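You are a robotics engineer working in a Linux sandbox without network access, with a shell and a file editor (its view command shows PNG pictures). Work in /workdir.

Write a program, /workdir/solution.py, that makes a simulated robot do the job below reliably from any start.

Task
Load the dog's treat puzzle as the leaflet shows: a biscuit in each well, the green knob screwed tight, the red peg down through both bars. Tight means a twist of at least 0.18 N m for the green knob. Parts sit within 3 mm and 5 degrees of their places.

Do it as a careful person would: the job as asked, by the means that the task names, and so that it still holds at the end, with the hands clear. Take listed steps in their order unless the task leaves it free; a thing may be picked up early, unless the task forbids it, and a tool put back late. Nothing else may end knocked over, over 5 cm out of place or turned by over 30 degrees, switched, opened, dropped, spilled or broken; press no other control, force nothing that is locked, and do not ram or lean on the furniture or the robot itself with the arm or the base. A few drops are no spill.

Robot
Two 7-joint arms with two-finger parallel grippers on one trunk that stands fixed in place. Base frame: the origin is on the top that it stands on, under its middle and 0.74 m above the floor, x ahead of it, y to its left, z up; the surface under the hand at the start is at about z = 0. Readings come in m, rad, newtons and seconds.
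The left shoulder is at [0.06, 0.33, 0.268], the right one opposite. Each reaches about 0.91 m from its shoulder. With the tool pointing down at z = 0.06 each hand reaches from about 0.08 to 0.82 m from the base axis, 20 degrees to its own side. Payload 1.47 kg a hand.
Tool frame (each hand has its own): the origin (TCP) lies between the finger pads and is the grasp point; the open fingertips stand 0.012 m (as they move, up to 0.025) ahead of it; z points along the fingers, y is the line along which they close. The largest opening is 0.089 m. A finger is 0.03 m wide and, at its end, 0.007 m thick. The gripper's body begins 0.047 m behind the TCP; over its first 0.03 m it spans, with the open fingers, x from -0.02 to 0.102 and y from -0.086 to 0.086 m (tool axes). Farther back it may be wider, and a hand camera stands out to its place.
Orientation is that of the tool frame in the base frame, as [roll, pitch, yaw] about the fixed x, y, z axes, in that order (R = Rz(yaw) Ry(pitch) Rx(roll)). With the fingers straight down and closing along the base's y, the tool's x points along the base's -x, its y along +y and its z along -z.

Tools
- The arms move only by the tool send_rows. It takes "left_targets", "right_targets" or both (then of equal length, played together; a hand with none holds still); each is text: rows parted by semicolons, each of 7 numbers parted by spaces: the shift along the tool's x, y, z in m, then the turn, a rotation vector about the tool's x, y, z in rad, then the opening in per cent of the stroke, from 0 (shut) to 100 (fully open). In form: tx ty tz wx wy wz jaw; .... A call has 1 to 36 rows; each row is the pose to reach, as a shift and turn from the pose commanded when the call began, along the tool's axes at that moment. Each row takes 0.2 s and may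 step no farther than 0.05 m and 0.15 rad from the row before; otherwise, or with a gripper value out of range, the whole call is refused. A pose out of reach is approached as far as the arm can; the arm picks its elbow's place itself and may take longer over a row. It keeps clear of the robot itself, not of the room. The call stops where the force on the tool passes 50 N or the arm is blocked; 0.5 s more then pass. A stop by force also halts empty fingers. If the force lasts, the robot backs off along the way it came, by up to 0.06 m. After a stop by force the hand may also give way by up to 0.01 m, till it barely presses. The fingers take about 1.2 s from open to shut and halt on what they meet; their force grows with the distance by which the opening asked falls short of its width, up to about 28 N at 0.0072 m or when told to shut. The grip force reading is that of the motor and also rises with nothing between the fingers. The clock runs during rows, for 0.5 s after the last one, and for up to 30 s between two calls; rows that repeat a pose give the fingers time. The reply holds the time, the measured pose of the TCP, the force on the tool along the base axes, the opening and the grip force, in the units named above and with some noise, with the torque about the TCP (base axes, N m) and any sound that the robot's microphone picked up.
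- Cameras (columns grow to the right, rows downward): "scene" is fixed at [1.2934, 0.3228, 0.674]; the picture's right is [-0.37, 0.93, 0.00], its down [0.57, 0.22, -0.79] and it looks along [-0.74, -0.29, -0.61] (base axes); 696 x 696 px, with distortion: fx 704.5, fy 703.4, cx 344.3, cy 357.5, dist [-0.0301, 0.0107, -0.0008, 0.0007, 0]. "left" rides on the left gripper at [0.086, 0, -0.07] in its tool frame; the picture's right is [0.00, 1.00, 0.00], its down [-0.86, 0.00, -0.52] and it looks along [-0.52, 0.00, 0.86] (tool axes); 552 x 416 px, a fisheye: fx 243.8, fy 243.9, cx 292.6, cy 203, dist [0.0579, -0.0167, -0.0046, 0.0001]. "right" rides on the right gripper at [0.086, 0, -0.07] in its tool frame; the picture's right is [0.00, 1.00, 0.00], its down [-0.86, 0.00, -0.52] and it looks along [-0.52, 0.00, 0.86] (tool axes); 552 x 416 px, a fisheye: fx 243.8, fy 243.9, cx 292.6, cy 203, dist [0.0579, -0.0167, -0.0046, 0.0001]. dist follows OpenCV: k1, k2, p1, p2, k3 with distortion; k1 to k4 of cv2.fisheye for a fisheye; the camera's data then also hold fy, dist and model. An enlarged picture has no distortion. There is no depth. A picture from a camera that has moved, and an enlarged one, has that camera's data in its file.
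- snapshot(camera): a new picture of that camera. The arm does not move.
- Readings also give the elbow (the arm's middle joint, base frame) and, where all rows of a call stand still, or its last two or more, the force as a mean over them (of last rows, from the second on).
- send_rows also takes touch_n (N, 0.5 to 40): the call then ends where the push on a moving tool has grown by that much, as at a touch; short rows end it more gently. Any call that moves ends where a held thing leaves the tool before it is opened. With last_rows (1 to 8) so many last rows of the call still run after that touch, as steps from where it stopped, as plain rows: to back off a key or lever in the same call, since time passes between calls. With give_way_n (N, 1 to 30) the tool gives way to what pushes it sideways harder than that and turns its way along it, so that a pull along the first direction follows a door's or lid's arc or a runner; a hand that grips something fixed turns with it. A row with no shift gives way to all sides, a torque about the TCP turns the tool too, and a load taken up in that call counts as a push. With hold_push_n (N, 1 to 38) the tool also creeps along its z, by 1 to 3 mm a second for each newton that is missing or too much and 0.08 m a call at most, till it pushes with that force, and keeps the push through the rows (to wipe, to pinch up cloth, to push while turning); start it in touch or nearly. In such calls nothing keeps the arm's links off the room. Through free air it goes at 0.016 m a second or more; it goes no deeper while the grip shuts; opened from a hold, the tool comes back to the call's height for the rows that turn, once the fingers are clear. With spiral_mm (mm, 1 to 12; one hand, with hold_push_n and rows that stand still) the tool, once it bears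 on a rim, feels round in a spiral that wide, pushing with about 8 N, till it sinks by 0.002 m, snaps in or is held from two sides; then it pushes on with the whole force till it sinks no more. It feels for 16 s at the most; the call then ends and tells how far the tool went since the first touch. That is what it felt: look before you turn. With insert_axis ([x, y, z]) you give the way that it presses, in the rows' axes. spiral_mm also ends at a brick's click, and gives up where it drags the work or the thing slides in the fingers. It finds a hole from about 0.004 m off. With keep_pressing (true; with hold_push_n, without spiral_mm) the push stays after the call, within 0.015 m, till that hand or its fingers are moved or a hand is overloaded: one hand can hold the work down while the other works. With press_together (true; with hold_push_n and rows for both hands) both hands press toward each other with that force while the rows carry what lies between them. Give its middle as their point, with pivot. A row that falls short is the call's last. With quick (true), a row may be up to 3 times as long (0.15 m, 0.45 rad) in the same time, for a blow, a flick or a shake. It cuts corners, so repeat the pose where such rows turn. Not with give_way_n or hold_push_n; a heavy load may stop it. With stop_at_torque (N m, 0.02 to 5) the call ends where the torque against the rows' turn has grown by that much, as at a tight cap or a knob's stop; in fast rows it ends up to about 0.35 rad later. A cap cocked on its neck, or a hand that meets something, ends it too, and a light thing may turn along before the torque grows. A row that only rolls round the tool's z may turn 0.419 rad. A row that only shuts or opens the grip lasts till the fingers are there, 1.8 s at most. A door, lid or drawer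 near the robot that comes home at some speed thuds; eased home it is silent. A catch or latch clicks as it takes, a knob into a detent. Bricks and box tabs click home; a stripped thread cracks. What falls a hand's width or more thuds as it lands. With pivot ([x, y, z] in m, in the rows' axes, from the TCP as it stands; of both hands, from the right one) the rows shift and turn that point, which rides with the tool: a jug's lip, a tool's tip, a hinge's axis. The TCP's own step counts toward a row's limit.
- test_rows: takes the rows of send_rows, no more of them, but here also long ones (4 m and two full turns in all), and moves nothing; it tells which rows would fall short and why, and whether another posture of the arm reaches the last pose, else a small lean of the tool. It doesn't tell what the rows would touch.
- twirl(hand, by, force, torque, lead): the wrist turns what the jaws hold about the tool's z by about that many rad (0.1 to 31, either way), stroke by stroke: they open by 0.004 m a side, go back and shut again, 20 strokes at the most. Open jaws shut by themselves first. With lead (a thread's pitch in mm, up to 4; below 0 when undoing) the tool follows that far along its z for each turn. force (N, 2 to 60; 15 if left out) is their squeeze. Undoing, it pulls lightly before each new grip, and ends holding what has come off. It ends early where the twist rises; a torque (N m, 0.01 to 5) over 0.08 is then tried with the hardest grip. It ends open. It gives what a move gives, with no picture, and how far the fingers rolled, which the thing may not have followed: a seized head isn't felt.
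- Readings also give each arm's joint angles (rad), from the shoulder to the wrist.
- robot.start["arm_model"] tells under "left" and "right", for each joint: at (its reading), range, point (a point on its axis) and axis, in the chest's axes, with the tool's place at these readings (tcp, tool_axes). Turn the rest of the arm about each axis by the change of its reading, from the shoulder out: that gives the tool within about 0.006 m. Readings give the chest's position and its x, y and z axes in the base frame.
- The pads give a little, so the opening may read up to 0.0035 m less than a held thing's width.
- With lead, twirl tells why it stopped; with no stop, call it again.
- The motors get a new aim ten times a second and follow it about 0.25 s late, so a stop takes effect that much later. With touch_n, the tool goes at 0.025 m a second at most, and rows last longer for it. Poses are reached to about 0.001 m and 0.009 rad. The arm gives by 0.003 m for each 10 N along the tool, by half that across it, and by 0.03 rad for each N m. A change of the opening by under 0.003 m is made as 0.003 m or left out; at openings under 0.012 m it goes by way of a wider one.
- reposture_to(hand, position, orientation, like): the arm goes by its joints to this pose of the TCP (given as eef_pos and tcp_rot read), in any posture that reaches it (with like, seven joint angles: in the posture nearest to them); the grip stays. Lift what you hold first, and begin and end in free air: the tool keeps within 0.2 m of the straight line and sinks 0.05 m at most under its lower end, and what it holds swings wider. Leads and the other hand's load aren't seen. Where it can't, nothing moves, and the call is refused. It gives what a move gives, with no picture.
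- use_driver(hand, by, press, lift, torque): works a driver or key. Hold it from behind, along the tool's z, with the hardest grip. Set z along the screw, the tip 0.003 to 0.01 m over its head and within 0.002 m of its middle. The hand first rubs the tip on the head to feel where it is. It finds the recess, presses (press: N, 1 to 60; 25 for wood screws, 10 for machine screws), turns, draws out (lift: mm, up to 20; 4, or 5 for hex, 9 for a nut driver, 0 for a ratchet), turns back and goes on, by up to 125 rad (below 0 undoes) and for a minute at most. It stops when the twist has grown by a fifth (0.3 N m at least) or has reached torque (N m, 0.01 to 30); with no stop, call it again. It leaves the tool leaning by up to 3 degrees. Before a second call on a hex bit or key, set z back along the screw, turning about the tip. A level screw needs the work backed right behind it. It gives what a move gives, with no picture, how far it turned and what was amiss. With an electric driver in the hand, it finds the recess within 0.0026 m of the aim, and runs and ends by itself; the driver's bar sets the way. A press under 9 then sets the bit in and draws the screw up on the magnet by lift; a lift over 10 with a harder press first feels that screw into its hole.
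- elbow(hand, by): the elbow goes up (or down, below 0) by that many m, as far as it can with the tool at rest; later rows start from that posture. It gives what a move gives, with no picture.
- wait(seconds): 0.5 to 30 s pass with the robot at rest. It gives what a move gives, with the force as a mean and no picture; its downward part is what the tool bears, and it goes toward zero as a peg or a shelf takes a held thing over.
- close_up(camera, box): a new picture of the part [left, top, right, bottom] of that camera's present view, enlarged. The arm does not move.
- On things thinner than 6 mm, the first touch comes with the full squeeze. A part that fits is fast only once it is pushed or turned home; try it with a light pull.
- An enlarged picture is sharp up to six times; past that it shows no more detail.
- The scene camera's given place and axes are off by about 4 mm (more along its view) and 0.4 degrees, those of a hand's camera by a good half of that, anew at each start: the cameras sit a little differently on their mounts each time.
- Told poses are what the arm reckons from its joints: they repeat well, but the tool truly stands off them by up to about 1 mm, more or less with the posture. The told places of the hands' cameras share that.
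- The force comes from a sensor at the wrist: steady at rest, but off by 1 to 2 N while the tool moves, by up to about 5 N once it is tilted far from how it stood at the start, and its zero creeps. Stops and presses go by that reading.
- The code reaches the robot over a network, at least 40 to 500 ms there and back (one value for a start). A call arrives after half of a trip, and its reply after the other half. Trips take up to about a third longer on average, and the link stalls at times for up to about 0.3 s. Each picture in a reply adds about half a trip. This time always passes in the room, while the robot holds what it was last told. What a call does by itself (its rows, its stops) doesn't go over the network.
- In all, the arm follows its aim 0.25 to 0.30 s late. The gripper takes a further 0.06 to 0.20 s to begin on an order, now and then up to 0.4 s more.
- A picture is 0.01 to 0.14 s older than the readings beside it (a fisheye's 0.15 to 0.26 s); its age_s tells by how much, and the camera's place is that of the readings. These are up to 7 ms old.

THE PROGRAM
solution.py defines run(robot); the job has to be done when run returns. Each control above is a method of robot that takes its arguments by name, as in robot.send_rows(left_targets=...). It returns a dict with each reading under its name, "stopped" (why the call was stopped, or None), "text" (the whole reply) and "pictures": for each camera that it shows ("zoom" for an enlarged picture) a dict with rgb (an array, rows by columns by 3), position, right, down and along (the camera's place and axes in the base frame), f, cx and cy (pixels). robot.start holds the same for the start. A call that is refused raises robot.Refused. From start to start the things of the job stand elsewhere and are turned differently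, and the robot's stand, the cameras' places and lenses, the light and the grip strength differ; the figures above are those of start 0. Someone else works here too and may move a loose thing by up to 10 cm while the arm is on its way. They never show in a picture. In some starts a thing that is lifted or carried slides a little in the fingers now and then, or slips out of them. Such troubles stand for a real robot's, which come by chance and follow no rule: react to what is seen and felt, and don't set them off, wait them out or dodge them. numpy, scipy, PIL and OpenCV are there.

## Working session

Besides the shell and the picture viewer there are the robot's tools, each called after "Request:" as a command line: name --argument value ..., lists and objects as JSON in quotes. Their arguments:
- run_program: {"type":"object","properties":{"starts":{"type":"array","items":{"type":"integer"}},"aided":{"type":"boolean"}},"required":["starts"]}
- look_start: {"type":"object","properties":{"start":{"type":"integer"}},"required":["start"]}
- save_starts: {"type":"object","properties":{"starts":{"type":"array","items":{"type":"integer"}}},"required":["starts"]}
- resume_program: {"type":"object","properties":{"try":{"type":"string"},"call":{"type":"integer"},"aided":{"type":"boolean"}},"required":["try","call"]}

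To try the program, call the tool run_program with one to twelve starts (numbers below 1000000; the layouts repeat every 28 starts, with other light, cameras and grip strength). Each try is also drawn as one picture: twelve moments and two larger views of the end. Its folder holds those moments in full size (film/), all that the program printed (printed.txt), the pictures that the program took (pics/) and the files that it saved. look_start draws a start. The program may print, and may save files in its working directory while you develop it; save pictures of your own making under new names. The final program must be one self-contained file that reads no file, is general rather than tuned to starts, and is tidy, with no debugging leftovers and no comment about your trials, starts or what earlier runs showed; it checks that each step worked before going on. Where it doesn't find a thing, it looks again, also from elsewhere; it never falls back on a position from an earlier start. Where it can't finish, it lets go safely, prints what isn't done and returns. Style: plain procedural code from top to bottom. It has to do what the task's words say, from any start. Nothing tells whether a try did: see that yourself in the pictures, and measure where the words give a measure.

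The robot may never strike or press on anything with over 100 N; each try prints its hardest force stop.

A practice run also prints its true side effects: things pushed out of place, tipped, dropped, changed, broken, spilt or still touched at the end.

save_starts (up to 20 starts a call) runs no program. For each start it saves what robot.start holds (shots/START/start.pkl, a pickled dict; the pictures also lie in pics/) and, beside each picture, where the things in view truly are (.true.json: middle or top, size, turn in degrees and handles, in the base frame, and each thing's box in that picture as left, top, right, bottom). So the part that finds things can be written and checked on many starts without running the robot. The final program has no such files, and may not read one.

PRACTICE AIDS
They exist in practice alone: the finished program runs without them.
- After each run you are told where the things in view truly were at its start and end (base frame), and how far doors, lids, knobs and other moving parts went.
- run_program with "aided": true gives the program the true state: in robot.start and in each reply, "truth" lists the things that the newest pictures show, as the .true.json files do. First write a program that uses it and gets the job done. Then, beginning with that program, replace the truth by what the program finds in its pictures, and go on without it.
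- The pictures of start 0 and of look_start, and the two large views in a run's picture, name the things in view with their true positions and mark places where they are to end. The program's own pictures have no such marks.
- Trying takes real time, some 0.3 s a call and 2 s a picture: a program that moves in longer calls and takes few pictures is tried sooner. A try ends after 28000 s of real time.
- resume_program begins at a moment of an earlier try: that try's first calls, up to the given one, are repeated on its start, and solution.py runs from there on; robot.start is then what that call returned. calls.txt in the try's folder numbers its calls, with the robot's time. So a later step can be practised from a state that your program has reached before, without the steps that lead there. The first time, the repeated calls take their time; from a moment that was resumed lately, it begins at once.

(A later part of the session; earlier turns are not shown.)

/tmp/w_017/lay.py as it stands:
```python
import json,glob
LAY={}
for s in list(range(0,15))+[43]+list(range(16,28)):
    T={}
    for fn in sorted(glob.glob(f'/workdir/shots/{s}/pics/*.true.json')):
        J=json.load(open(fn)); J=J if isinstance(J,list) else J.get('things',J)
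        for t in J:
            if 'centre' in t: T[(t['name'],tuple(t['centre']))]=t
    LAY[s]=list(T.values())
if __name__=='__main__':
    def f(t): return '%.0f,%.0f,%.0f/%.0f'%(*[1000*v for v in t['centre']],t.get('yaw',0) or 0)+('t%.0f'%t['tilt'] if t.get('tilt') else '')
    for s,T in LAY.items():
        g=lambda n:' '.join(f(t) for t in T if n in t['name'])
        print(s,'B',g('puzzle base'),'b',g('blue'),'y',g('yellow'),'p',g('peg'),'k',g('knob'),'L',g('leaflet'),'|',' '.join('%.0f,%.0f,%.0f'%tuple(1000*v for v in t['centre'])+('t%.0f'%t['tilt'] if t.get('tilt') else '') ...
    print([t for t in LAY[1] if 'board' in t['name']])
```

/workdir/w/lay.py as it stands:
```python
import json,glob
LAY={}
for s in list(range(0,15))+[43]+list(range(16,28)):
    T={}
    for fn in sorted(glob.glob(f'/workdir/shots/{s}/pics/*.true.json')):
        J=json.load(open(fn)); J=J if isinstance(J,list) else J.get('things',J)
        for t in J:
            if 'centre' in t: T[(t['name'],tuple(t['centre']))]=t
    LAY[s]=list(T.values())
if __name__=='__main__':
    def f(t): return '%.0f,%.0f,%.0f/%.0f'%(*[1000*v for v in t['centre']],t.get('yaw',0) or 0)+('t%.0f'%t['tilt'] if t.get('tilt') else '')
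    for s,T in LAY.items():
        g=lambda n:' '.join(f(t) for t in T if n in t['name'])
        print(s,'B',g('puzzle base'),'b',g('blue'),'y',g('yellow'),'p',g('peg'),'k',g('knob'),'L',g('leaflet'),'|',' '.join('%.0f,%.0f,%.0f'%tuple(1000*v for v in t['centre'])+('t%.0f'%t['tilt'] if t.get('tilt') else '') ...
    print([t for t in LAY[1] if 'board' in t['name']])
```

```bash
cd /workdir; cat w/e_hand.py w/f_steps.py w/dev.py w/build.sh
```

```text
# ---------------------------------------------------------------- handling

def pinch(point, yaw, lean, width, edge=0.016):
    """The hand's pose in which the fingertips, closed to that width, reach down to the point, with their low corner that far from it."""
    hand = hand_pose(np.add(point, [0, 0, edge * abs(np.sin(lean))]), yaw, lean)
    return hand @ shift(np.sign(lean) * (0.016 - edge), 0, -fingertip(width))


def floor_under(point):
    on_board = "board" in seen and np.abs(apply(inverse(seen["board"]), point)[:2]).max() < BOARD_WIDTH / 2
    return BOARD_TOP if on_board else 0.0


def grasps(name, pose, for_good):
    """Ways to take a part, as (penalty, hand pose, opening, width held).

    Those for good let it be put in its place; the others only let it be laid down somewhere better.
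    """
    kind, point = kind_of(name), pose[:3, 3]
    width, ways = WIDTH[kind], []
    if kind in BARS and for_good:
        outward = 0.0 if np.cos(heading(seen["base"]) - bearing(seen["base"])) > 0 else np.pi
        ways = [(0.0, pose @ pinch([0, 0, 0.002 - HEIGHT[kind]], outward, 0, width), width)]
    elif kind in BARS:
        outward = pose if np.cos(heading(pose) - bearing(pose)) > 0 else pose @ turn(z=np.pi)
        for level in (0, 0.5, 1) if abs(outward[2, 1]) > 0.08 else (0,):
            axes = outward @ turn(x=-level * np.arcsin(outward[2, 1]))
            ways += [(0.003 * lean + 0.03 * abs(back) + 0.2 * short + 0.002 * level, axes @ pinch([-back, 0, short - HEIGHT[kind]], 0, lean, width), width)
                     for back in np.arange(-0.03, 0.086, 0.01) for lean in np.arange(0, 0.96, 0.08) for short in (0.002, HEIGHT[kind] - 0.009)]
    elif tilt(pose) < 0.7:
        depth = {"biscuit": 0.008, "knob": 0.016, "peg": 0.016 - HEIGHT["peg"] / 2}[kind]
        leans, edge = ((0, 0.2, -0.2), 0.016) if for_good else ((0.35, -0.35, 0.5, -0.5, 0.65, -0.65), 0.008)
        low = point - [0, 0, depth if for_good else depth + 0.003]
        ways = [(0.0002 * abs(yaw) + 0.015 * abs(lean), pinch(low, yaw, lean, width, edge), width)
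                for yaw in np.arange(-np.pi, np.pi, np.pi / 18) for lean in leans]
    elif kind == "peg":
        headward = np.arctan2(pose[1, 2], pose[0, 2])
        options = [(along, 0, lean) for along in (0, -0.003, 0.003) for lean in (-0.3, -0.2, -0.4)] if for_good else \
                  [(along, side, 0) for along in (0, -0.008, 0.008, -0.03, -0.037, -0.044) for side in (0, np.pi)]
        for order, (along, side, lean) in enumerate(options):
            x, y, z = apply(pose, [0, 0, along])
            width = WIDTH["peg"] if along > -0.02 else SHAFT_WIDTH
            ways.append((0.0002 * order, pinch([x, y, max(z - 0.0085, floor_under([x, y, z]) + 0.0015)], headward + side, lean, width), width))
    return [(penalty + extra, hand, width + 2 * play, width) for penalty, hand, width in ways for play, extra in ((0.007, 0), (0.0035, 0.0015))]


def gripping():
    """Whether something keeps the fingers from closing as far as they were told to."""
    return state["reading"]["left_finger_gap"] > state["opening"] + 0.0012


def check_hold():
    if not gripping() or abs(state["reading"]["left_finger_gap"] - state["width"]) > 0.0045:
        raise Trouble(f"the fingers do not hold the {kind_of(state['held'])} as they should")


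def reach_round(robot, name, hand, opening):
    """Bring the open fingers round a part, unless a last look shows that it has been moved."""
    planned = seen[name]
    state["opening"] = opening
    travel(robot, shift(z=HOVER) @ hand)
    if not still_there(robot, name, surroundings(name, planned, 0.012)):
        return False
    hand = seen[name] @ inverse(planned) @ hand
    move(robot, shift(z=HOVER - 0.01) @ hand)
    if lower(robot, hand) > 0.003:
        raise Trouble(f"the fingers meet something on the way to the {kind_of(name)}")
    return True


def pick_up(robot, name, width):
    """Close the fingers on a part and lift it; a biscuit would break in the full squeeze."""
    opening = state["opening"]
    gap = set_jaws(robot, width - 0.004 if name in BISCUITS else max(width - 0.012, 0))
    if not gripping() or abs(gap - width) > 0.0045:
        set_jaws(robot, opening)
        raise Trouble(f"the fingers miss the {kind_of(name)}")
    grip = inverse(tool_pose()) @ seen.pop(name)
    if name in BARS:
        grip = turn(z=-np.arcsin(grip[1, 0] * np.sign(grip[0, 0]))) @ grip
    state.update(held=name, width=width, grip=shift(y=-grip[1, 3]) @ grip)
    if name in state["mounted"]:
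        state["mounted"].remove(name)
    rise(robot, 0.06)
    check_hold()


def release(robot, play=0.004):
    """Open the fingers a little and lift them clear."""
    set_jaws(robot, state["reading"]["left_finger_gap"] + 2 * play)
    if state["held"]:
        seen[state["held"]] = tool_pose() @ state["grip"]
    state["held"] = None
    rise(robot)


def resting_places(name):
    """Poses in which a part can lie on the free side of the table, or a small one on its board."""
    kind = kind_of(name)
    if kind in BARS:
        return [shift(x, y, HEIGHT[kind]) @ turn(z=yaw + end) for x, y in ((0.55, 0.22), (0.63, 0.22), (0.47, 0.24), (0.38, 0.24), (0.7, 0.24))
                for yaw in (-0.3, 0.0, -0.8, 0.5, -1.0, 0.7) for end in (0, np.pi)]
    middles = [apply(seen["board"], [x, y, BOARD_TOP - RIM_TOP]) for x, y in ((-0.02, -0.03), (-0.04, 0.03), (0.03, -0.04))] \
        if "board" in seen else [(0.45, 0.22, 0), (0.55, 0.22, 0)]
    lying = kind == "peg" and tilt(tool_pose() @ state["grip"]) > 0.7
    pose = shift(0.02, 0, 0.0107) @ turn(y=1.45) if lying else shift(z=HEIGHT[kind] / 2 + SHAFT_LENGTH if kind == "peg" else HEIGHT[kind])
    level = tool_pose() @ state["grip"]
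    spin = turn(z=np.arctan2(level[2, 1], -level[2, 0])) if lying else np.eye(4)
    return [frame(middle) @ turn(z=yaw) @ pose @ spin for middle in middles for yaw in (0, -np.pi / 2, np.pi / 2, np.pi)]


def lay_down(robot):
    """Lay the held part where it can be taken again for good, or else anywhere that is free."""
    name, choices = state["held"], []
    margin = 0.006 if measure_held(robot) else HOVER
    for order, pose in enumerate(resting_places(name)):
        again = min(grasps(name, pose, True), key=lambda way: way[0])
        if reachable(shift(z=HOVER) @ again[1]) and distance(apply(pose, skin(solids(name))), obstacles("board")).min() > 0.03:
            choices.append((0.00002 * order, pose @ inverse(state["grip"]), state["width"] + 0.014))
    best = roomiest(choices, 0.002, name)
    if best is None:
        best, margin = (0, hand_pose([0.55, 0.24, 0], 0)), 0.12
    travel(robot, shift(z=HOVER + margin) @ best[1])
    if lower(robot, shift(z=margin) @ best[1], 0.005) < 0.003:
        lower(robot, shift(z=-0.003) @ best[1], 0.001, 2.5)
    release(robot, 0.006)


def take(robot, name):
    """Get a part into the hand in a grip that it can be put in its place with."""
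    for _ in range(6):
        locate(robot, name)
        good = roomiest(grasps(name, seen[name], True), 0.001, name)
        way = good or roomiest(grasps(name, seen[name], False), 0.0003, name)
        dbg("take" if good else "fetch", name, way and (way[0], fmt(way[1]), way[2], room(way[1], way[2], name)))
        if way is None:
            break
        _, hand, opening, width = way
        if reach_round(robot, name, hand, opening):
            pick_up(robot, name, width)
            if good:
                return
            lay_down(robot)
    raise Trouble(f"the fingers cannot get at the {kind_of(name)}")


def measure_held(robot):
    """See how the part sits in the fingers, if that can be made out; it can only have slid or swung between the pads."""
    name = state["held"]
    kind = kind_of(name)
    guess = tool_pose() @ state["grip"]
    places = apply(guess, ring(0.055) * [1.6, 0.8, 0]) if kind in BARS else surroundings(name, guess, 0.008)
    picture = look(robot, name, places)
    hand = tool_pose()
    guesses = [hand @ state["grip"]]
    for wider in (False, True):
        if wider:
            steps = np.arange(-3, 4) * (0.0012 if kind == "biscuit" else 0.003)
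            guesses = [hand @ shift(x, 0, z) @ turn(y=swing) @ state["grip"] for x in steps for z in steps[2:] for swing in (0, -0.15, 0.15)]
        pose, share = best_fit([picture], kind, guesses, [0.003, 0.0005, 0.002, 0.01, 0.05, 0.01], 0.001 if kind == "biscuit" else 0.003, hand)
        dbg("held", name, share, "slid", np.round((inverse(hand) @ pose - state["grip"])[:3, 3] * 1000, 2), "swung", np.round(turn_between(np.eye(4), inverse(hand) @ pose @ inverse(state["grip"])), 3)); FITS.append((len(DEV), name, pose))
        if share > (0.45 if wider else 0.65):
            state["grip"] = inverse(hand) @ pose
            return True
    return False


def find_puzzle(robot, middle):
    """Make sure of the base's pose from where the hand is, or else find it anew."""
    if "base" not in seen or not still_there(robot, "base", apply(seen["base"], ring(0.095, x=middle))):
        locate(robot, "base")


def line_up(robot, place, lift):
    """Bring the held part over a place, given in the base's frame; gives the hand's pose that puts it there."""
    name = state["held"]
    yaws = [0.0] if name in BARS else np.arange(0, 2 * np.pi, np.pi / 18)
    leans = (0, 0.12, 0.24) if name in BISCUITS else (0,)
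    choices = []
    for yaw in yaws:
        for lean in leans:
            azimuth = bearing(seen["base"]) - heading(seen["base"])
            turned = place @ turn(lean * np.sin(azimuth), -lean * np.cos(azimuth)) @ turn(z=yaw)
            hand = seen["base"] @ turned @ inverse(state["grip"])
            liked = -1.1 if tilt(hand) > 0.7 else 0.0
            choices.append((0.001 * abs(stance(hand)[6] - liked) + 0.02 * lean, shift(z=0.012) @ hand, state["width"] + 0.008, turned))
    best = roomiest(choices, 0.001, name)
    if best is None:
        raise Trouble(f"the hand cannot bring the {kind_of(name)} to its place")
    for _ in range(4):
        goal = seen["base"] @ best[3] @ inverse(state["grip"])
        travel(robot, shift(z=lift) @ goal)
        check_hold()
        if not measure_held(robot):
            raise Trouble(f"cannot see how the {kind_of(name)} sits in the fingers")
        find_puzzle(robot, 0.0 if name in BARS else 0.4 * place[0, 3])
        goal = seen["base"] @ best[3] @ inverse(state["grip"])
        dbg("line up", name, goal, "off", apart(shift(z=lift) @ goal, tool_pose()))
        if apart(shift(z=lift) @ goal, tool_pose()) < 0.005:
            return goal
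    raise Trouble(f"the {kind_of(name)} does not line up with its place")


def feel_in(robot, goal, lift, entry, force):
    """Lower the held part from lift to entry above the goal; where it is stopped, try again a little to each side."""
    for x, y, _ in [(0, 0, 0), *ring(0.0012, count=4), *ring(0.0024, count=6)]:
        trial = shift(x, y) @ goal
        settle(robot, shift(z=lift + 0.003) @ trial)
        left = lower(robot, shift(z=entry) @ trial, 0.002, force)
        dbg("feel", x, y, left)
        if left < 0.0015:
            return trial
        if not measure_held(robot):
            break
    raise Trouble(f"the {state['held']} does not go into its place")


# ---------------------------------------------------------------- the steps

def well(owner, side):
    """The mouth of a well, in the base's frame."""
    return (np.eye(4) if owner == "base" else seat(owner)) @ shift(x=side * WELL_X)


def put_biscuit(robot, owner, side):
    loose = BISCUITS[len(state["filled"]):]
    known = sorted((seen.pop(name) for name in loose if name in seen), key=lambda pose: apart(pose, state["aim"]))
    seen.update(zip(loose, known))
    take(robot, loose[0])
    goal = line_up(robot, well(owner, side) @ shift(z=0.0095), 0.04)
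    move(robot, shift(z=0.012) @ goal, pace=0.012)
    if lower(robot, goal, 0.002) > 0.003:
        raise Trouble("the biscuit does not go into the well")
    release(robot)


def well_is_filled(robot, owner, side):
    name = BISCUITS[len(state["filled"])]
    for yaw in (0.0, 1.0):
        for hand in viewpoints(owner, (seen["base"] @ well(owner, side))[:3, 3], 0.18, yaw):
            travel(robot, hand)
        find_puzzle(robot, 0.4 * side * WELL_X)
        top = seen["base"] @ well(owner, side) @ shift(z=HEIGHT["biscuit"] - WELL_DEPTH)
        picture = look(robot, name, apply(top, ring(0.03)))
        found = match(picture, "biscuit", top, 0.01)
        dbg("well", [(score, apart(pose, top)) for score, pose in found])
        if found and found[0][0] > 0.45 and apart(found[0][1], top) < 0.004:
            seen.pop(name, None)
            state["filled"].append((owner, side))
            return True
    return False


def is_over_seat(name, height):
    """Whether a part was last seen upright at its seat, or up to that much above it."""
    if name not in seen or "base" not in seen:
        return False
    off = inverse(seen["base"] @ seat(name)) @ seen[name]
    return np.hypot(*off[:2, 3]) < 0.0025 and -0.005 < off[2, 3] < height and tilt(off) < (0.3 if name == "peg" else 0.07)


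def skew(name):
    """How far a bar is turned against the base."""
    return abs(wrap(heading(seen[name]) - heading(seen["base"])))


def is_seated(robot, name):
    """Whether a look from close by shows the part on its seat."""
    if name in state["mounted"]:
        state["mounted"].remove(name)
    locate(robot, name)
    find_puzzle(robot, 0.0)
    dbg("seated", name, inverse(seen["base"] @ seat(name)) @ seen[name])
    if is_over_seat(name, 0.002) and (name not in BARS or skew(name) < 0.02):
        state["mounted"].append(name)
    return name in state["mounted"]


def square_bars(robot):
    """Pinch the ends of the mounted bars, which turns them in line with the base."""
    locate(robot, "base")
    far = np.sign(np.cos(heading(seen["base"]) - bearing(seen["base"])))
    hand = seen["base"] @ pinch([far * WELL_X, 0, 0.008], 0.0 if far > 0 else np.pi, 0, WIDTH["blue bar"])
    state["opening"] = STROKE
    travel(robot, shift(z=HOVER) @ hand)
    if lower(robot, hand) < 0.003:
        set_jaws(robot, WIDTH["blue bar"] - 0.004)
    release(robot)


def put_bar(robot, name):
    if is_over_seat(name, 0.002) and skew(name) < 0.2:
        square_bars(robot)
        return
    take(robot, name)
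    lift = STUD_HEIGHT - seat(name)[2, 3] + HEIGHT[name]
    goal = feel_in(robot, line_up(robot, seat(name), lift + 0.014), lift, 0.004, 8)
    settle(robot, shift(z=0.003) @ goal)
    lower(robot, shift(z=-0.002) @ goal, 0.001)
    release(robot)


def put_knob(robot):
    """Set the knob on the stud, unless it is on it already, and screw it tight."""
    state["tight"] = False
    if is_over_seat("knob", 0.01):
        way = roomiest(grasps("knob", seen["knob"], True)[:72], 0.001, "knob")
        if way is None or not reach_round(robot, "knob", *way[1:3]):
            raise Trouble("the fingers cannot get at the knob")
    else:
        take(robot, "knob")
        lift = STUD_HEIGHT + HEIGHT["knob"] - seat("knob")[2, 3]
        goal = feel_in(robot, line_up(robot, seat("knob"), lift + 0.015), lift, 0.0105, 3)
        lower(robot, goal, 0.001, 3)
        seen["knob"], state["held"] = tool_pose() @ state["grip"], None
    for _ in range(5):
        reply = note(robot.twirl(hand="left", by=31, force=20, torque=KNOB_TORQUE, lead=THREAD_PITCH))
        dbg("twirl", reply["fingers rolled"], reply["strokes"], reply["stopped"], reply.get("heard"))
        if reply["stopped"]:
            state["tight"] = "rose to the torque" in reply["stopped"]
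            break
    state["aim"] = tool_pose()
    release(robot, 0.001)


def knob_is_tight(robot):
    return is_seated(robot, "knob") and state["tight"]


def put_peg(robot):
    if state["peg_tried"] or not is_seated(robot, "yellow bar"):
        square_bars(robot)
        if not is_seated(robot, "yellow bar"):
            raise Trouble("the bars are not in line with the base")
    take(robot, "peg")
    goal = line_up(robot, seat("peg"), SHAFT_LENGTH + 0.015)
    state["peg_tried"] = True
    feel_in(robot, goal, SHAFT_LENGTH, 0.002 + 0.008 * np.sin(tilt(goal)), 6)
    release(robot, 0.003)


def peg_is_down(robot):
    """If the peg stands in its hole, press it home with the shut fingers and feel how high its head is."""
    locate(robot, "peg")
    find_puzzle(robot, 0.0)
    dbg("seated peg", inverse(seen["base"] @ seat("peg")) @ seen["peg"])
    if not is_over_seat("peg", 0.02):
        return False
    hand = pinch(apply(seen["base"] @ seat("peg"), [0, 0, HEIGHT["peg"] / 2]), heading(seen["base"]) + np.pi, 0, 0)
    set_jaws(robot, 0.0)
    travel(robot, shift(z=0.03) @ hand)
    lower(robot, shift(z=-0.003) @ hand, 0.002, 10)
    height = tool_pose()[2, 3] - hand[2, 3]
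    dbg("peg height", height)
    rise(robot)
    return abs(height) < 0.002


def recover(robot):
    """After trouble, back off and free the hand."""
    for _ in range(3):
        state["aim"] = tool_pose()
        if state["held"] and not gripping():
            state["held"] = None
        try:
            rise(robot, 0.06)
            if state["held"]:
                lay_down(robot)
            return
        except (Trouble, robot.Refused) as trouble:
            print(f"While backing off: {trouble}")
            dbg("TROUBLE in recover", trouble)


def attempt(robot, step, *details):
    """Gives what the step gives, or False if it runs into trouble."""
    try:
        return step(robot, *details)
    except (Trouble, robot.Refused) as trouble:
        print(f"Trouble: {trouble}")
        dbg("TROUBLE", trouble)
        recover(robot)
        return False


def survey(robot):
    """Make room, calibrate the camera and find the things."""
    park_right_arm(robot)
    rise(robot, 0.34 - state["aim"][2, 3])
    untwist(robot)
    find_leaflet(robot)
    calibrate(robot)
    search(robot, "board", "knob", "peg", *BARS, *BISCUITS)
    return True


STEPS = [
    ("a biscuit in the base's first well", put_biscuit, well_is_filled, "base", -1),
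    ("a biscuit in the base's second well", put_biscuit, well_is_filled, "base", 1),
    ("the blue bar on the post", put_bar, is_seated, "blue bar"),
    ("a biscuit in the blue bar's first well", put_biscuit, well_is_filled, "blue bar", -1),
    ("a biscuit in the blue bar's second well", put_biscuit, well_is_filled, "blue bar", 1),
    ("the yellow bar on the post", put_bar, is_seated, "yellow bar"),
    ("the knob screwed tight", put_knob, knob_is_tight),
    ("the peg through both bars", put_peg, peg_is_down),
]


def run(robot):
    note(robot.start)
    lens = robot.start["pictures"]["left"]
    seen.clear()
    state.update(aim=tool_pose(), opening=STROKE, held=None, grip=np.eye(4), filled=[], mounted=[], missed=[], tight=False,
                 peg_tried=False, lens=lens, mount=inverse(tool_pose()) @ told_frame(lens), correction=np.eye(4))
    if not attempt(robot, survey):
        attempt(robot, survey)
    work(robot, STEPS)


def work(robot, steps):
    while steps:
        _, action, check, *details = steps[0]
        if not any("base" in seen and attempt(robot, step, *details) for step in 5 * (action, check)):
            break
        dbg("DONE", steps[0][0])
        steps = steps[1:]
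    recover(robot)
    print("Not done: " + "; ".join(step[0] for step in steps) if steps else "The puzzle is loaded.")


# ---- dev harness
import pickle, time, traceback
SNAP = {}; DEV = []; PICS = []; FITS = []
TXT = open("log.txt", "w")
def fmt(P): return "None" if P is None else '%.4f,%.4f,%.4f y%.1f t%.1f' % (*P[:3, 3], np.degrees(heading(P)), np.degrees(tilt(P)))
def dbg(*a):
    TXT.write("[%d] " % len(DEV) + " ".join(fmt(x) if getattr(x, "shape", 0) == (4, 4) else ("%.4f" % x if isinstance(x, float) else str(x)) for x in a) + "\n"); TXT.flush()
class Logged:
    def __init__(self, robot):
        self.robot, self.start, self.Refused = robot, robot.start, robot.Refused
    def __getattr__(self, name):
        def call(**kw):
            t = time.time(); SNAP[len(DEV)] = pickle.dumps(({k: (v if k != "lens" else {**v, "rgb": None}) for k, v in state.items() if k != "reading"}, seen, {k: v for k, v in state.get("reading", {}).items() if k not in ("pictures", "truth", "arm_model")}))
            r = getattr(self.robot, name)(**kw)
            DEV.append((name, {k: v for k, v in kw.items() if not k.endswith("targets")}, {k: v for k, v in r.items() if k != "pictures"}))
            if "left_eef_pos" in r:
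                dbg("  ", name, DEV[-1][1], "n%d" % (kw.get("left_targets", "").count(";") + 1), r["clock"], r["left_eef_pos"], r["left_tcp_rot"], "F", r["left_contact_force"], "gap", r["left_finger_gap"], r["left_gripper_force"], "J7", r["left_joint angles"][6], r["stopped"] or "", "%.1fs" % (time.time() - t))
            return r
        return call
_run = run
def run(robot):
    try:
        _run(Logged(robot))
    except Exception:
        print(traceback.format_exc()[-900:]); dbg(traceback.format_exc())
    finally:
        pickle.dump(dict(calls=DEV, pics=[(n, name, {**p, "rgb": cv2.imencode(".png", p["rgb"])[1]}) for n, name, p in PICS], fits=FITS, snap=SNAP, truth=robot.start.get("truth")), open("dev.pkl", "wb"))
#!/bin/bash
cd /workdir
if [ "$1" = final ]; then
  cat w/a_head.py w/b_vision.py w/c_motion.py w/d_look.py w/e_hand.py w/f_steps.py | grep -v '^ *dbg(' > solution.py
else
  cat w/a_head.py w/b_vision.py w/c_motion.py w/d_look.py w/e_hand.py w/f_steps.py $1 w/dev.py > solution.py
fi
python3 -m py_compile solution.py && wc -l solution.py
```

```bash
cd /workdir; ls runs; cat w/lg.sh w/res.py w/ov.py w/slips.py w/why.py w/sub.py; sed -n 1,40p w/t9.py
```

```text
003_start2
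005_start2
006_start2
007_start3
008_start0
008_start14
008_start2
008_start21
008_start22
008_start24
008_start26
008_start5
009_start1
010_start1
011_start14
011_start26
012_start26
013_start1
014_start1
015_start1
016_start1
017_start1
018_start14
018_start21
018_start26
018_start3
019_start0
019_start17
019_start25
019_start31
019_start42
019_start49
019_start5
019_start8
#!/bin/bash
grep -v "send_rows\|look \|   wait\|scan\|measure \|calib view\|\] board" /workdir/runs/$1*/log.txt -h | sed 's/np.float64//g; s/\(\.[0-9]\{4\}\)[0-9]*/\1/g' | cut -c1-${2:-200}
"""python3 w/res.py RUN CALL 'code' : builds solution.py that restores the state after CALL and runs code"""
import sys,pickle,base64,subprocess,textwrap
D=pickle.load(open(f'/workdir/runs/{sys.argv[1]}/dev.pkl','rb'))
blob=base64.b64encode(D['snap'][int(sys.argv[2])]).decode()
open('/workdir/w/xr.py','w').write(f'''def run(robot):
    import base64
    a, b, c = pickle.loads(base64.b64decode("{blob}"))
    state.update(a); seen.update(b); state["reading"] = c; state["lens"]["rgb"] = np.zeros((416, 552, 3))
'''+textwrap.indent(sys.argv[3],'    ')+'\n')
subprocess.run(['/workdir/w/build.sh','w/xr.py'])
"""overlay: python3 w/ov.py rundir [name-filter] [first call] [last call] [scale]"""
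import sys,pickle
exec(open('/workdir/w/a_head.py').read()+open('/workdir/w/b_vision.py').read()+open('/workdir/w/c_motion.py').read()+open('/workdir/w/d_look.py').read())
import time
def fmt(P): return '%.4f,%.4f,%.4f y%.1f t%.1f'%(*P[:3,3],np.degrees(heading(P)),np.degrees(tilt(P)))
def dbg(*a): pass
def load(run):
    D=pickle.load(open(f'/workdir/runs/{run}/dev.pkl','rb'))
    D['pics']=[(n,name,{**p,'rgb':cv2.imdecode(p['rgb'],1)}) for n,name,p in D['pics']]
    for _,_,p in D['pics']: p['grain']=grain(p['rgb'])
    return D
def draw(p,name,pose):
    im=np.ascontiguousarray(p['rgb'].copy())
    if pose is not None:
        pts,nrm,pix,st=find_edges(p,kind_of(name),pose,0.001)
        for u in project(p,apply(pose,pts)): cv2.circle(im,(int(u[0]*16),int(u[1]*16)),12,(255,0,255),-1,cv2.LINE_AA,4)
    return im
if __name__=='__main__':
    D=load(sys.argv[1]); flt=sys.argv[2].split(',') if len(sys.argv)>2 else ['']; lo=int(sys.argv[3]) if len(sys.argv)>3 else 0; hi=int(sys.argv[4]) if len(sys.argv)>4 else 1e9; sc=float(sys.argv[5]) if len(sys.argv)>5 else 0.7
    out=[]
    for n,name,p in D['pics']:
        if any(f in name for f in flt) and lo<=n<=hi:
            F=[f for f in D['fits'] if f[1]==name and n<=f[0]<=n+2]
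            im=draw(p,name,F[0][2] if F else None); im=cv2.copyMakeBorder(im,0,552-im.shape[0],0,0,0)
            cv2.putText(im,f'{n} {name}',(5,22),0,0.8,(255,255,255),2); out.append(cv2.resize(im,None,fx=sc,fy=sc,interpolation=cv2.INTER_AREA))
    cols=min(len(out),int(1660/(552*sc)))
    while len(out)%cols: out.append(out[0]*0)
    cv2.imwrite('/workdir/w/m.png',np.vstack([np.hstack(out[i:i+cols]) for i in range(0,len(out),cols)])[...,::-1])
import sys,pickle,glob,numpy as np
for d in sorted(glob.glob(f'/workdir/runs/{sys.argv[1]}*')):
    D=pickle.load(open(d+'/dev.pkl','rb')); C=D['calls']; prev=None; t0=None
    for i,c in enumerate(C):
        r=c[2]; st=pickle.loads(D['snap'][i])[0]
        if st['held'] and not prev: t0=C[i-1][2]['clock']
        prev=st['held']
        if r.get('stopped') and 'left the tool' in r['stopped']:
            key=st['held'].rstrip(' 1234') if st['held'] else '?'
            after=[]
            for c2 in C[i:i+14]:
                for t in c2[2].get('truth') or []:
                    if key in t['name'] and 'board' not in t['name']:
                        v=(tuple(t['centre']),t.get('tilt'))
                        if v not in after: after.append(v)
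            print(d.split('/')[-1],i+1,st['held'],'%.1fs after grip'%(r['clock']-t0),'at',r['left_eef_pos'],'gap',r['left_finger_gap'],r.get('heard'),after[:4])
import sys,pickle
D=pickle.load(open(f'/workdir/runs/{sys.argv[1]}/dev.pkl','rb'))
for i,c in enumerate(D['calls']):
    r=c[2]
    extra=[l for l in r['text'].split('\n') if l and not l.startswith(('right_','left_','chest','clock','left joints allow','fingers rolled','strokes','stopped: stopped in row')) ] if 'left_eef_pos' in r else []
    if extra: print(i+1,r['left_eef_pos'],r['left_tcp_rot'],r['left_joint angles'],' | '.join(extra).replace('left hand out of reach, approached as far as the arm can','OOR')[:230])
A,B,C,Dl,H,S=['/workdir/w/'+n for n in('a_head.py','b_vision.py','c_motion.py','d_look.py','e_hand.py','f_steps.py')]
def sub(f,a,b):
    s=open(f).read(); assert s.count(a)==1,(f,s.count(a),a); open(f,'w').write(s.replace(a,b))
def cut(f,a,b,new):
    s=open(f).read(); i=s.index(a); j=s.index(b,i) if b else len(s); open(f,'w').write(s[:i]+new+s[j:])
exec(open('/workdir/w/t8.py').read().split("if __name__")[0])
def restore(run,n):
    D=pickle.load(open(f'/workdir/runs/{run}/dev.pkl','rb')); a,b,c=pickle.loads(D['snap'][n]); state.update(a); seen.clear(); seen.update(b); state['reading']=c; return D
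restore('018_start14',235)
n='yellow bar'; P=seen[n]; print(P.round(3)); print(seen['leaflet'].round(3))
def who(hand,op):
    pts=apply(hand,hand_skin(op)); return min((distance(pts,placed(seen[k],solids(k))).min().round(4),k) for k in seen if k!=n)
level=frame(P[:3,3])@turn(z=heading(P))
for roll,dy in ((None,0),(0,0),(0,-0.15),(-0.1,0),(-0.1,-0.15),(-0.2,0)):
    best=[]
    for back in np.arange(-0.03,0.086,0.01):
        for lean in np.arange(0,0.96,0.08):
            for short in (0.002,0.003):
                O=P if roll is None else level@turn(z=dy)@turn(x=roll)
                h=O@pinch([-back,0,short-0.012],0,lean,0.046)
                if reachable(h) and reachable(shift(z=HOVER)@h): best.append((*who(h,0.06),round(back,2),round(lean,2)))
    print(roll,dy,sorted(best)[::-1][:3])
```

View /workdir/start0/pics/000_scene.png

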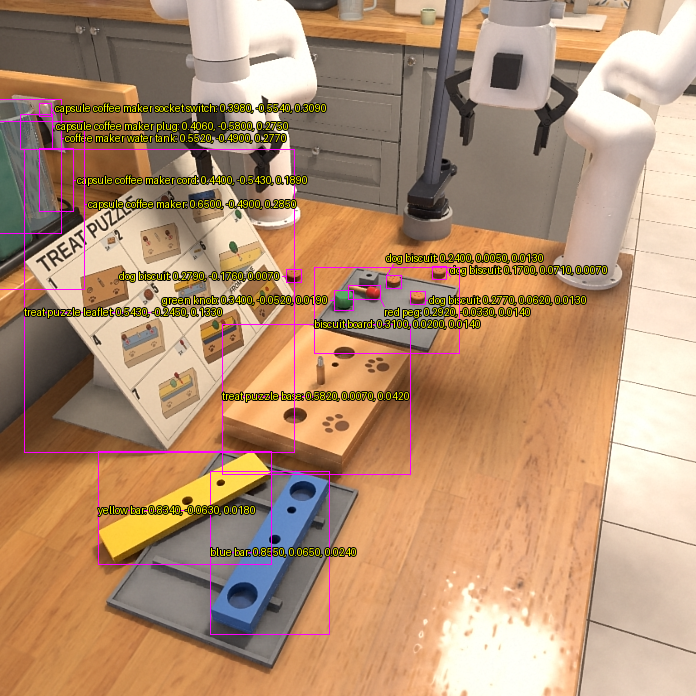

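```bash
cd /workdir; python3 w/slips.py 019 | cut -c1-330; python3 w/slips.py 018 | cut -c1-330; w/lg.sh 019_start0 150 | head -90
```

```text
019_start0 46 biscuit 1 6.4s after grip at [0.6642, 0.0054, 0.1064] gap 0.0216 None [((0.279, -0.176, 0.007), 0), ((0.17, 0.071, 0.007), 0), ((0.638, 0.002, 0.045), 0), ((0.277, 0.062, 0.013), 0)]
019_start0 96 biscuit 1 5.4s after grip at [0.6604, 0.0017, 0.1035] gap 0.022 None [((0.657, 0.0, 0.03), 0), ((0.17, 0.071, 0.007), 0), ((0.633, 0.001, 0.045), 0), ((0.234, -0.209, 0.007), 0)]
019_start0 257 blue bar 1.6s after grip at [0.5511, 0.2193, 0.0855] gap 0.0337 None [((0.549, 0.218, 0.01), 0)]
019_start31 110 blue bar 7.6s after grip at [0.54, 0.2235, 0.0807] gap 0.034 None [((0.552, 0.212, 0.01), 0)]
019_start49 122 blue bar 1.3s after grip at [0.5508, 0.2212, 0.0733] gap 0.0337 None [((0.551, 0.221, 0.01), 0)]
019_start49 275 yellow bar 5.9s after grip at [0.6317, 0.1404, 0.13] gap 0.0337 None [((0.724, 0.084, 0.038), 13)]
[5]    reposture_to {'hand': 'left', 'position': [0.5802, 0.2706, 0.3301], 'orientation': [-3.14, -0.002, 0.002], 'like': [-0.6, 0.55, 0.8, 1.6, -0.45
[7] leaflet 0.5454,-0.2460,0.0057 y0.3 t0.0 1.0000
[18] calib [ 0.0018  0.001  -0.0002  0.0026 -0.0002 -0.0005  0.0002  0.0012 -0.
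 -0.0001 -0.     -0.0162] rms 0.1645 0.3976
[38] locate biscuit 1 0.2394,0.0051,0.0189 y0.3 t0.7 0.8169
[38] take biscuit 1 ((0.0031), '0.2426,0.0013,0.0384 y-50.0 t11.5', 0.04, (0.0069))
[41] still biscuit 1 0.2397,0.0052,0.0193 y0.5 t0.7 0.8592 moved 0.0005
[46] TROUBLE the arm stopped: stopped in row 17 (left hand): the held thing left the tool; the commanded pose is now the measured one
[50] still base 0.5817,0.0072,0.0381 y175.9 t0.0 0.9274 moved 0.0004
[52] well []
[55] still base 0.5816,0.0072,0.0382 y175.9 t0.0 0.9813 moved 0.0001
[57] well []
[63] locate biscuit 1 0.2765,0.0621,0.0193 y-28.9 t0.9 0.8380
[63] take biscuit 1 ((7.1054e-19), '0.2765,0.0621,0.0361 y-0.0 t0.0', 0.04, (0.0200))
[66] still biscuit 1 0.2765,0.0623,0.0192 y-29.9 t0.9 0.9014 moved 0.0002
[71] TROUBLE the fingers do not hold the biscuit as they should
[75] still base 0.5820,0.0074,0.0379 y175.9 t0.0 0.8823 moved 0.0004
[77] well []
[80] still base 0.5817,0.0074,0.0377 y175.9 t0.0 0.9804 moved 0.0003
[82] well []
[88] locate biscuit 1 0.2780,-0.1762,0.0131 y-11.8 t0.4 0.7606
[88] take biscuit 1 ((3.4906e-05), '0.2780,-0.1762,0.0299 y10.0 t0.0', 0.04, (0.0147))
[91] still biscuit 1 0.2783,-0.1763,0.0130 y-10.4 t0.4 0.8803 moved 0.0003
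[96] TROUBLE the arm stopped: stopped in row 14 (left hand): the held thing left the tool; the commanded pose is now the measured one
[100] still base 0.5818,0.0072,0.0382 y175.9 t0.0 0.9367 moved 0.0005
[102] well [((0.7452), (0.0034))]
[102] DONE a biscuit in the base's first well
[108] locate biscuit 2 0.1699,0.0714,0.0131 y-31.7 t1.4 0.8521
[108] take biscuit 2 ((7.1054e-19), '0.1699,0.0714,0.0299 y-0.0 t0.0', 0.04, (0.0226))
[111] still biscuit 2 0.1697,0.0716,0.0134 y-31.1 t1.4 0.8662 moved 0.0004
[118] held biscuit 2 0.8036 slid [ 0.13 -0.49 -0.2 ] swung [0.006 0.001 0.005]
[120] still base 0.5819,0.0075,0.0383 y175.9 t0.0 0.9713 moved 0.0002
[120] line up biscuit 2 0.5047,0.0125,0.0647 y-2.0 t1.3 off 0.0005
[127] still base 0.5817,0.0073,0.0378 y175.8 t0.0 1.0000 moved 0.0005
[129] well [((0.8035), (0.0005))]
[129] DONE a biscuit in the base's second well
[135] locate blue bar 0.8544,0.0644,0.0340 y179.8 t0.3 1.0000
[135] fetch blue bar ((0.0023), '0.8406,0.0644,0.0442 y0.1 t36.5', 0.06, (0.0400))
[140] still blue bar 0.8543,0.0651,0.0343 y179.8 t0.3 0.9905 moved 0.0009
[146] held blue bar 0.9650 slid [-0.1  -0.25  0.42] swung [-0.023  0.003 -0.014]
[157] locate blue bar 0.5509,0.2196,0.0205 y162.9 t0.3 0.9484
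[157] take blue bar (0.0, '0.5509,0.2196,0.0256 y-17.1 t0.3', 0.06, (0.0593))
[160] still blue bar 0.5509,0.2200,0.0201 y162.8 t0.3 0.9960 moved 0.0006
[166] TROUBLE it found no way there; nothing moved
[169] held blue bar 0.9899 slid [-0.04 -0.48  0.32] swung [-0.008 -0.005  0.003]
[180] locate blue bar 0.5505,0.2192,0.0205 y162.9 t0.3 0.9484
[182] still base 0.5824,0.0062,0.0389 y176.0 t0.0 0.9863 moved 0.0018
[182] seated blue bar 0.0468,-0.2103,-0.0385 y-13.0 t0.3
[188] locate blue bar 0.5503,0.2191,0.0195 y162.9 t0.1 0.9484
[188] take blue bar (0.0, '0.5503,0.2191,0.0247 y-17.1 t0.1', 0.06, (0.0578))
[191] still blue bar 0.5507,0.2200,0.0201 y162.9 t0.1 1.0000 moved 0.0011
[197] TROUBLE it found no way there; nothing moved
[200] held blue bar 0.9700 slid [-0.34 -0.57  0.11] swung [-0.015 -0.001 -0.002]
[211] locate blue bar 0.5503,0.2194,0.0197 y162.7 t0.0 0.9484
[213] still base 0.5821,0.0067,0.0388 y175.9 t0.0 0.9863 moved 0.0006
[213] seated blue bar 0.0468,-0.2099,-0.0391 y-13.3 t0.0
[219] locate blue bar 0.5504,0.2192,0.0197 y162.7 t0.2 0.9484
[219] take blue bar (0.0, '0.5504,0.2192,0.0249 y-17.3 t0.2', 0.06, (0.0582))
[222] still blue bar 0.5503,0.2198,0.0200 y162.7 t0.2 1.0000 moved 0.0006
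[228] TROUBLE it found no way there; nothing moved
[231] held blue bar 0.9799 slid [ 0.05 -0.67 -0.12] swung [-0.009 -0.004  0.002]
[242] locate blue bar 0.5503,0.2196,0.0200 y162.6 t0.3 0.9444
[244] still base 0.5819,0.0064,0.0388 y175.9 t0.0 0.9897 moved 0.0003
[244] seated blue bar 0.0467,-0.2104,-0.0388 y-13.4 t0.3
[250] locate blue bar 0.5502,0.2197,0.0202 y162.5 t0.3 0.9405
[250] take blue bar (0.0, '0.5502,0.2197,0.0253 y-17.5 t0.3', 0.06, (0.0591))
[253] still blue bar 0.5505,0.2201,0.0202 y162.5 t0.3 1.0000 moved 0.0005
[257] TROUBLE the arm stopped: stopped in row 5 (left hand): the held thing left the tool; the commanded pose is now the measured one
[261]    reposture_to {'hand': 'left', 'position': [0.566, 0.2114, 0.2645], 'orientation': [3.14, -0.003, -0.037], 'like': [-0.6, 0.55, 0.8, 1.6, -0.4
[305] locate blue bar 0.5485,0.2173,0.0199 y162.8 t0.3 0.9841
[307] still base 0.5819,0.0064,0.0386 y175.9 t0.0 0.9965 moved 0.0002
[307] seated blue bar 0.0484,-0.2080,-0.0387 y-13.1 t0.3
[313] locate blue bar 0.5486,0.2173,0.0203 y162.8 t0.2 0.9921
[313] take blue bar (0.0, '0.5485,0.2173,0.0254 y-17.2 t0.2', 0.06, (0.0568))
[316] still blue bar 0.5487,0.2178,0.0204 y162.8 t0.2 0.9960 moved 0.0006
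[323] held blue bar 0.9550 slid [ 0.38 -0.53 -0.07] swung [-0.007 -0.007  0.   ]
[325] still base 0.5822,0.0073,0.0380 y176.0 t0.0 1.0000 moved 0.0012
[325] line up blue bar 0.5817,0.0068,0.0633 y-4.0 t0.5 off 0.0008
[329] feel 0 0 0.0082
[331] held blue bar 0.9536 slid [-0.4   0.03  0.13] swung [ 0.     0.008 -0.001]
[336] feel 0.0012 0.0000 0.0263
[338] held blue bar 0.9250 slid [-0.13  0.29  0.09] swung [-0.001 -0.003  0.002]
[343] feel 0.0000 0.0012 0.0079
[345] held blue bar 0.9565 slid [-0.2   0.12  0.11] swung [0.003 0.006 0.   ]
[349] feel -0.0012 0.0000 0.0080
[351] held blue bar 0.9424 slid [ 0.06 -0.52 -0.19] swung [-0.005  0.004 -0.001]
[356] feel -0.0000 -0.0012 0.0273
[358] held blue bar 0.9196 slid [ 0.02 -0.18 -0.05] swung [ 0.001  0.001 -0.001]
[361] feel 0.0024 0.0000 0.0412
[363] held blue bar 0.9296 slid [ 0.03 -0.03 -0.08] swung [ 0.002 -0.002  0.001]
```

```bash
cd /workdir; python3 w/lay.py | cut -c1-260; cat w/t8.py | head -70
```

```text
0 B 582,7,42/176 b 855,65,24/180 y 834,-63,18/148t3 p 292,-33,14/166t83 k 340,-52,19/-165 L 543,-245,133/-179 | 279,-176,7 170,71,7 240,5,13 277,62,13
1 B 581,8,42/176 b 855,65,24/180 y 855,-25,20/180 p 286,22,14/170t83 k 355,-33,19/73 L 540,-269,133/-179 | 160,-92,7 146,74,7 240,-121,7 370,20,13
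2 B 587,-9,42/-178 b 855,65,24/180 y 855,-25,20/180 p 269,-56,39/122 k 345,-40,19/180 L 632,-264,133/179 | 370,80,13 246,-125,7 123,29,7 370,20,13
3 B 570,20,42/180 b 838,69,24/180 y 822,-21,20/176 p 284,26,14/142t83 k 309,-44,19/94 L 575,-242,133/175 | 370,80,13 246,-178,7 151,195,7 370,20,13
4 B 570,20,42/180 b 854,60,24/178 y 851,-30,20/178 p 245,22,14/-23t83 k 325,-61,19/-81 L 574,-259,133/-178 | 179,22,7 157,161,7 279,-194,7 283,37,13
5 B 576,3,42/179 b 860,70,24/178 y 857,-20,20/178 p 302,-46,14/-57t83 k 359,-31,19/-45 L 597,-245,133/-178 | 657,151,7 174,5,7 117,-4,7 260,49,13
6 B 580,-10,42/177 b 839,79,24/-3 y 858,-24,20/-179 p 277,22,14/51t83 k 312,-41,19/72 L 594,-237,133/175 | 229,1,13 310,80,13 287,-104,7 370,20,13
7 B 587,2,42/-175 b 855,65,24/180 y 855,-25,20/180 p 294,-58,14/-59t83 k 345,-40,19/180 L 551,-249,133/-178 | 168,141,7 139,91,7 142,-37,7 370,20,13
8 B 572,2,42/-179 b 848,52,24/-179 y 849,-68,18/148t2 p 284,26,14/-12t83 k 345,-40,19/180 L 575,-274,133/-179 | 105,14,7 292,-143,7 171,49,7 370,20,13
9 B 583,-10,42/-176 b 832,50,24/-7 y 832,-54,20/175 p 292,-22,14/-5t83 k 345,-40,19/180 L 648,-257,133/-177 | 243,91,13 270,-96,7 133,33,7 370,20,13
10 B 570,20,42/180 b 831,75,24/165 y 856,-25,20/-180 p 260,-35,39/180 k 345,-40,19/180 L 548,-273,133/170 | 370,80,13 603,145,7 123,61,7 370,20,13
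11 B 572,1,42/-179 b 855,65,24/180 y 820,-37,20/172 p 292,-23,14/-7t83 k 345,-40,19/180 L 659,-256,133/-177 | 264,87,13 329,-145,7 280,256,7 250,23,13
12 B 581,8,42/177 b 860,64,24/178 y 856,-26,20/178 p 260,-35,39/180 k 311,-47,19/159 L 710,68,109/163t84 | 370,80,13 169,-134,7 139,67,7 374,-24,13
13 B 579,7,42/-178 b 855,62,24/178 y 852,-28,20/178 p 271,25,14/129t83 k 309,-36,19/-113 L 587,-262,133/177 | 670,151,7 173,-47,7 144,116,7 370,20,13
14 B 570,20,42/180 b 855,65,24/180 y 814,-69,18/14t14 p 287,14,14/-180t83 k 345,-40,19/180 L 582,-248,133/177 | 173,217,7 661,147,7 286,-206,7 370,20,13
43 B 582,8,42/178 b 852,50,24/-178 y 855,-40,20/-178 p 260,-35,39/180 k 307,-36,19/20 L 593,-237,133/175 | 277,-127,7 228,10,13 148,19,7 265,72,13
16 B 573,10,42/-178 b 849,65,24/-177 y 854,-25,20/-177 p 260,-35,39/180 k 312,-30,19/30 L 629,-276,133/180 | 370,80,13 128,8,7 194,39,7 370,20,13
17 B 570,20,42/180 b 844,65,24/-172 y 835,-64,19/-10t2 p 260,-35,39/180 k 310,-45,19/139 L 693,-266,133/-180 | 370,80,13 345,-234,7 132,26,7 247,75,13
18 B 577,12,42/-179 b 841,52,24/-179 y 842,-38,20/-179 p 293,-18,14/-119t83 k 346,-24,19/93 L 623,-244,133/-177 | 355,-125,7 163,-87,7 159,7,7 370,20,13
19 B 570,20,42/180 b 853,53,24/174 y 844,-36,20/174 p 291,-48,14/139t83 k 345,-40,19/180 L 596,-240,133/-175 | 172,-155,7 144,-23,7 127,90,7 246,33,13
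20 B 577,3,42/-179 b 855,65,24/180 y 855,-25,20/180 p 294,-47,14/32t83 k 345,-40,19/180 L 551,-247,133/179 | 639,137,7 357,-101,7 139,7,7 370,20,13
21 B 584,-6,42/-174 b 855,65,24/180 y 855,-25,20/180 p 260,-35,39/180 k 345,-40,19/180 L 592,-251,133/175 | 118,17,7 296,-196,7 330,-118,7 370,20,13
22 B 589,-2,42/179 b 860,57,24/176 y 854,-33,20/176 p 298,-10,14/78t83 k 345,-40,19/180 L 571,-258,133/176 | 370,80,13 169,-118,7 237,46,13 370,20,13
23 B 581,6,42/178 b 859,68,24/178 y 828,-35,20/-7 p 260,-35,39/180 k 277,25,19/79 L 640,-255,133/-177 | 286,-197,7 144,-137,7 358,-181,7 370,20,13
24 B 575,-15,42/-177 b 847,56,24/178 y 844,-34,20/178 p 269,-67,14/-96t83 k 345,-40,19/180 L 615,-271,133/-180 | 154,109,7 171,-46,7 264,88,13 370,20,13
25 B 579,-5,42/-180 b 860,61,24/-180 y 854,-3,20/-179 p 260,-56,39/25 k 345,-40,19/180 L 657,-247,133/-175 | 370,80,13 244,51,13 328,-148,7 370,20,13
26 B 570,20,42/180 b 821,79,24/-25 y 855,-25,20/-180 p 273,-60,16/-31t79 k 345,-40,19/-180 L 565,-259,133/178 | 317,-209,7 310,80,13 154,-89,7 370,20,13
27 B 570,20,42/180 b 840,68,24/-178 y 833,-63,18/156t2 p 281,-3,14/31t83 k 290,-62,19/-147 L 564,-265,133/179 | 239,31,13 133,115,7 301,-127,7 370,20,13
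[{'name': 'biscuit board', 'centre': [0.31, 0.02, 0.014], 'size': [0.2, 0.2, 0.028], 'yaw': 180.0, 'tilt': 0, 'foot_top_z': [0.0, 0.028], 'box': [290, 294, 452, 367]}]
"""offline planner test on the true layouts"""
import sys
exec(''.join(open(f'/workdir/w/{n}.py').read() for n in('a_head','b_vision','c_motion','d_look','e_hand')))
from lay import LAY
import pickle,time
def dbg(*a): pass
S=pickle.load(open('/workdir/shots/1/start.pkl','rb')); note(S); lens=S['pictures']['left']
state.update(aim=tool_pose(), opening=0.04, held=None, grip=np.eye(4), filled=[], mounted=[], missed=[], lens=lens, mount=inverse(tool_pose()) @ told_frame(lens), correction=np.eye(4))
def setup(s):
    seen.clear(); k=0
    for t in LAY[s]:
        n=t['name']; c=np.array(t['centre']); Y=turn(z=np.radians(t.get('yaw') or 0))
        if 'base' in n: seen['base']=shift(c[0],c[1],0.038)@Y
        elif n in BARS: seen[n]=frame(c+[0,0,HEIGHT[n]/2])@Y
        elif 'dog bis' in n: seen[BISCUITS[k]]=frame(c+[0,0,0.0062])@Y; k+=1
        elif 'knob' in n and 'green' in n: seen['knob']=frame(c+[0,0,0.012])
        elif 'leaflet' in n: seen['leaflet']=shift(c[0],c[1],0.005)@Y@turn(z=np.pi)@shift(y=0.095)
        elif n=='biscuit board': seen['board']=shift(c[0],c[1],0.009)@Y
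        elif 'red peg' in n and not t.get('tilt'): seen['peg']=frame(c+[0,0,0.022])
if __name__=='__main__':
  for s in ([int(a) for a in sys.argv[1:]] or LAY):
    if s==12: continue
    setup(s); out=[]
    for n in [n for n in seen if n in BISCUITS or n in('knob','peg')]:
        V=viewpoints(n,seen[n][:3,3],0.18,0,(-0.036,0.036)); w=roomiest(grasps(n,seen[n],True),0.001,n) or roomiest(grasps(n,seen[n],False),0.001,n)
        r=w and room(w[1],w[2],n)
        if not V or not w or r<0.006 or tilt(w[1])>0.1 or tilt(V[0])>0.1:
            out.append('%s(%.0f,%.0f) V%s G%s'%(n[:4],*seen[n][:2,3]*1000,V and 'y%.0f t%.0f'%(np.degrees(stance(V[0])[6]),np.degrees(tilt(V[0]))),w and 'y%.0f t%.0f r%.1f'%(np.degrees(stance(w[1])[6]),np.degrees(tilt(w[1])),r*1000)))
    print(s,'; '.join(out),flush=True)
```

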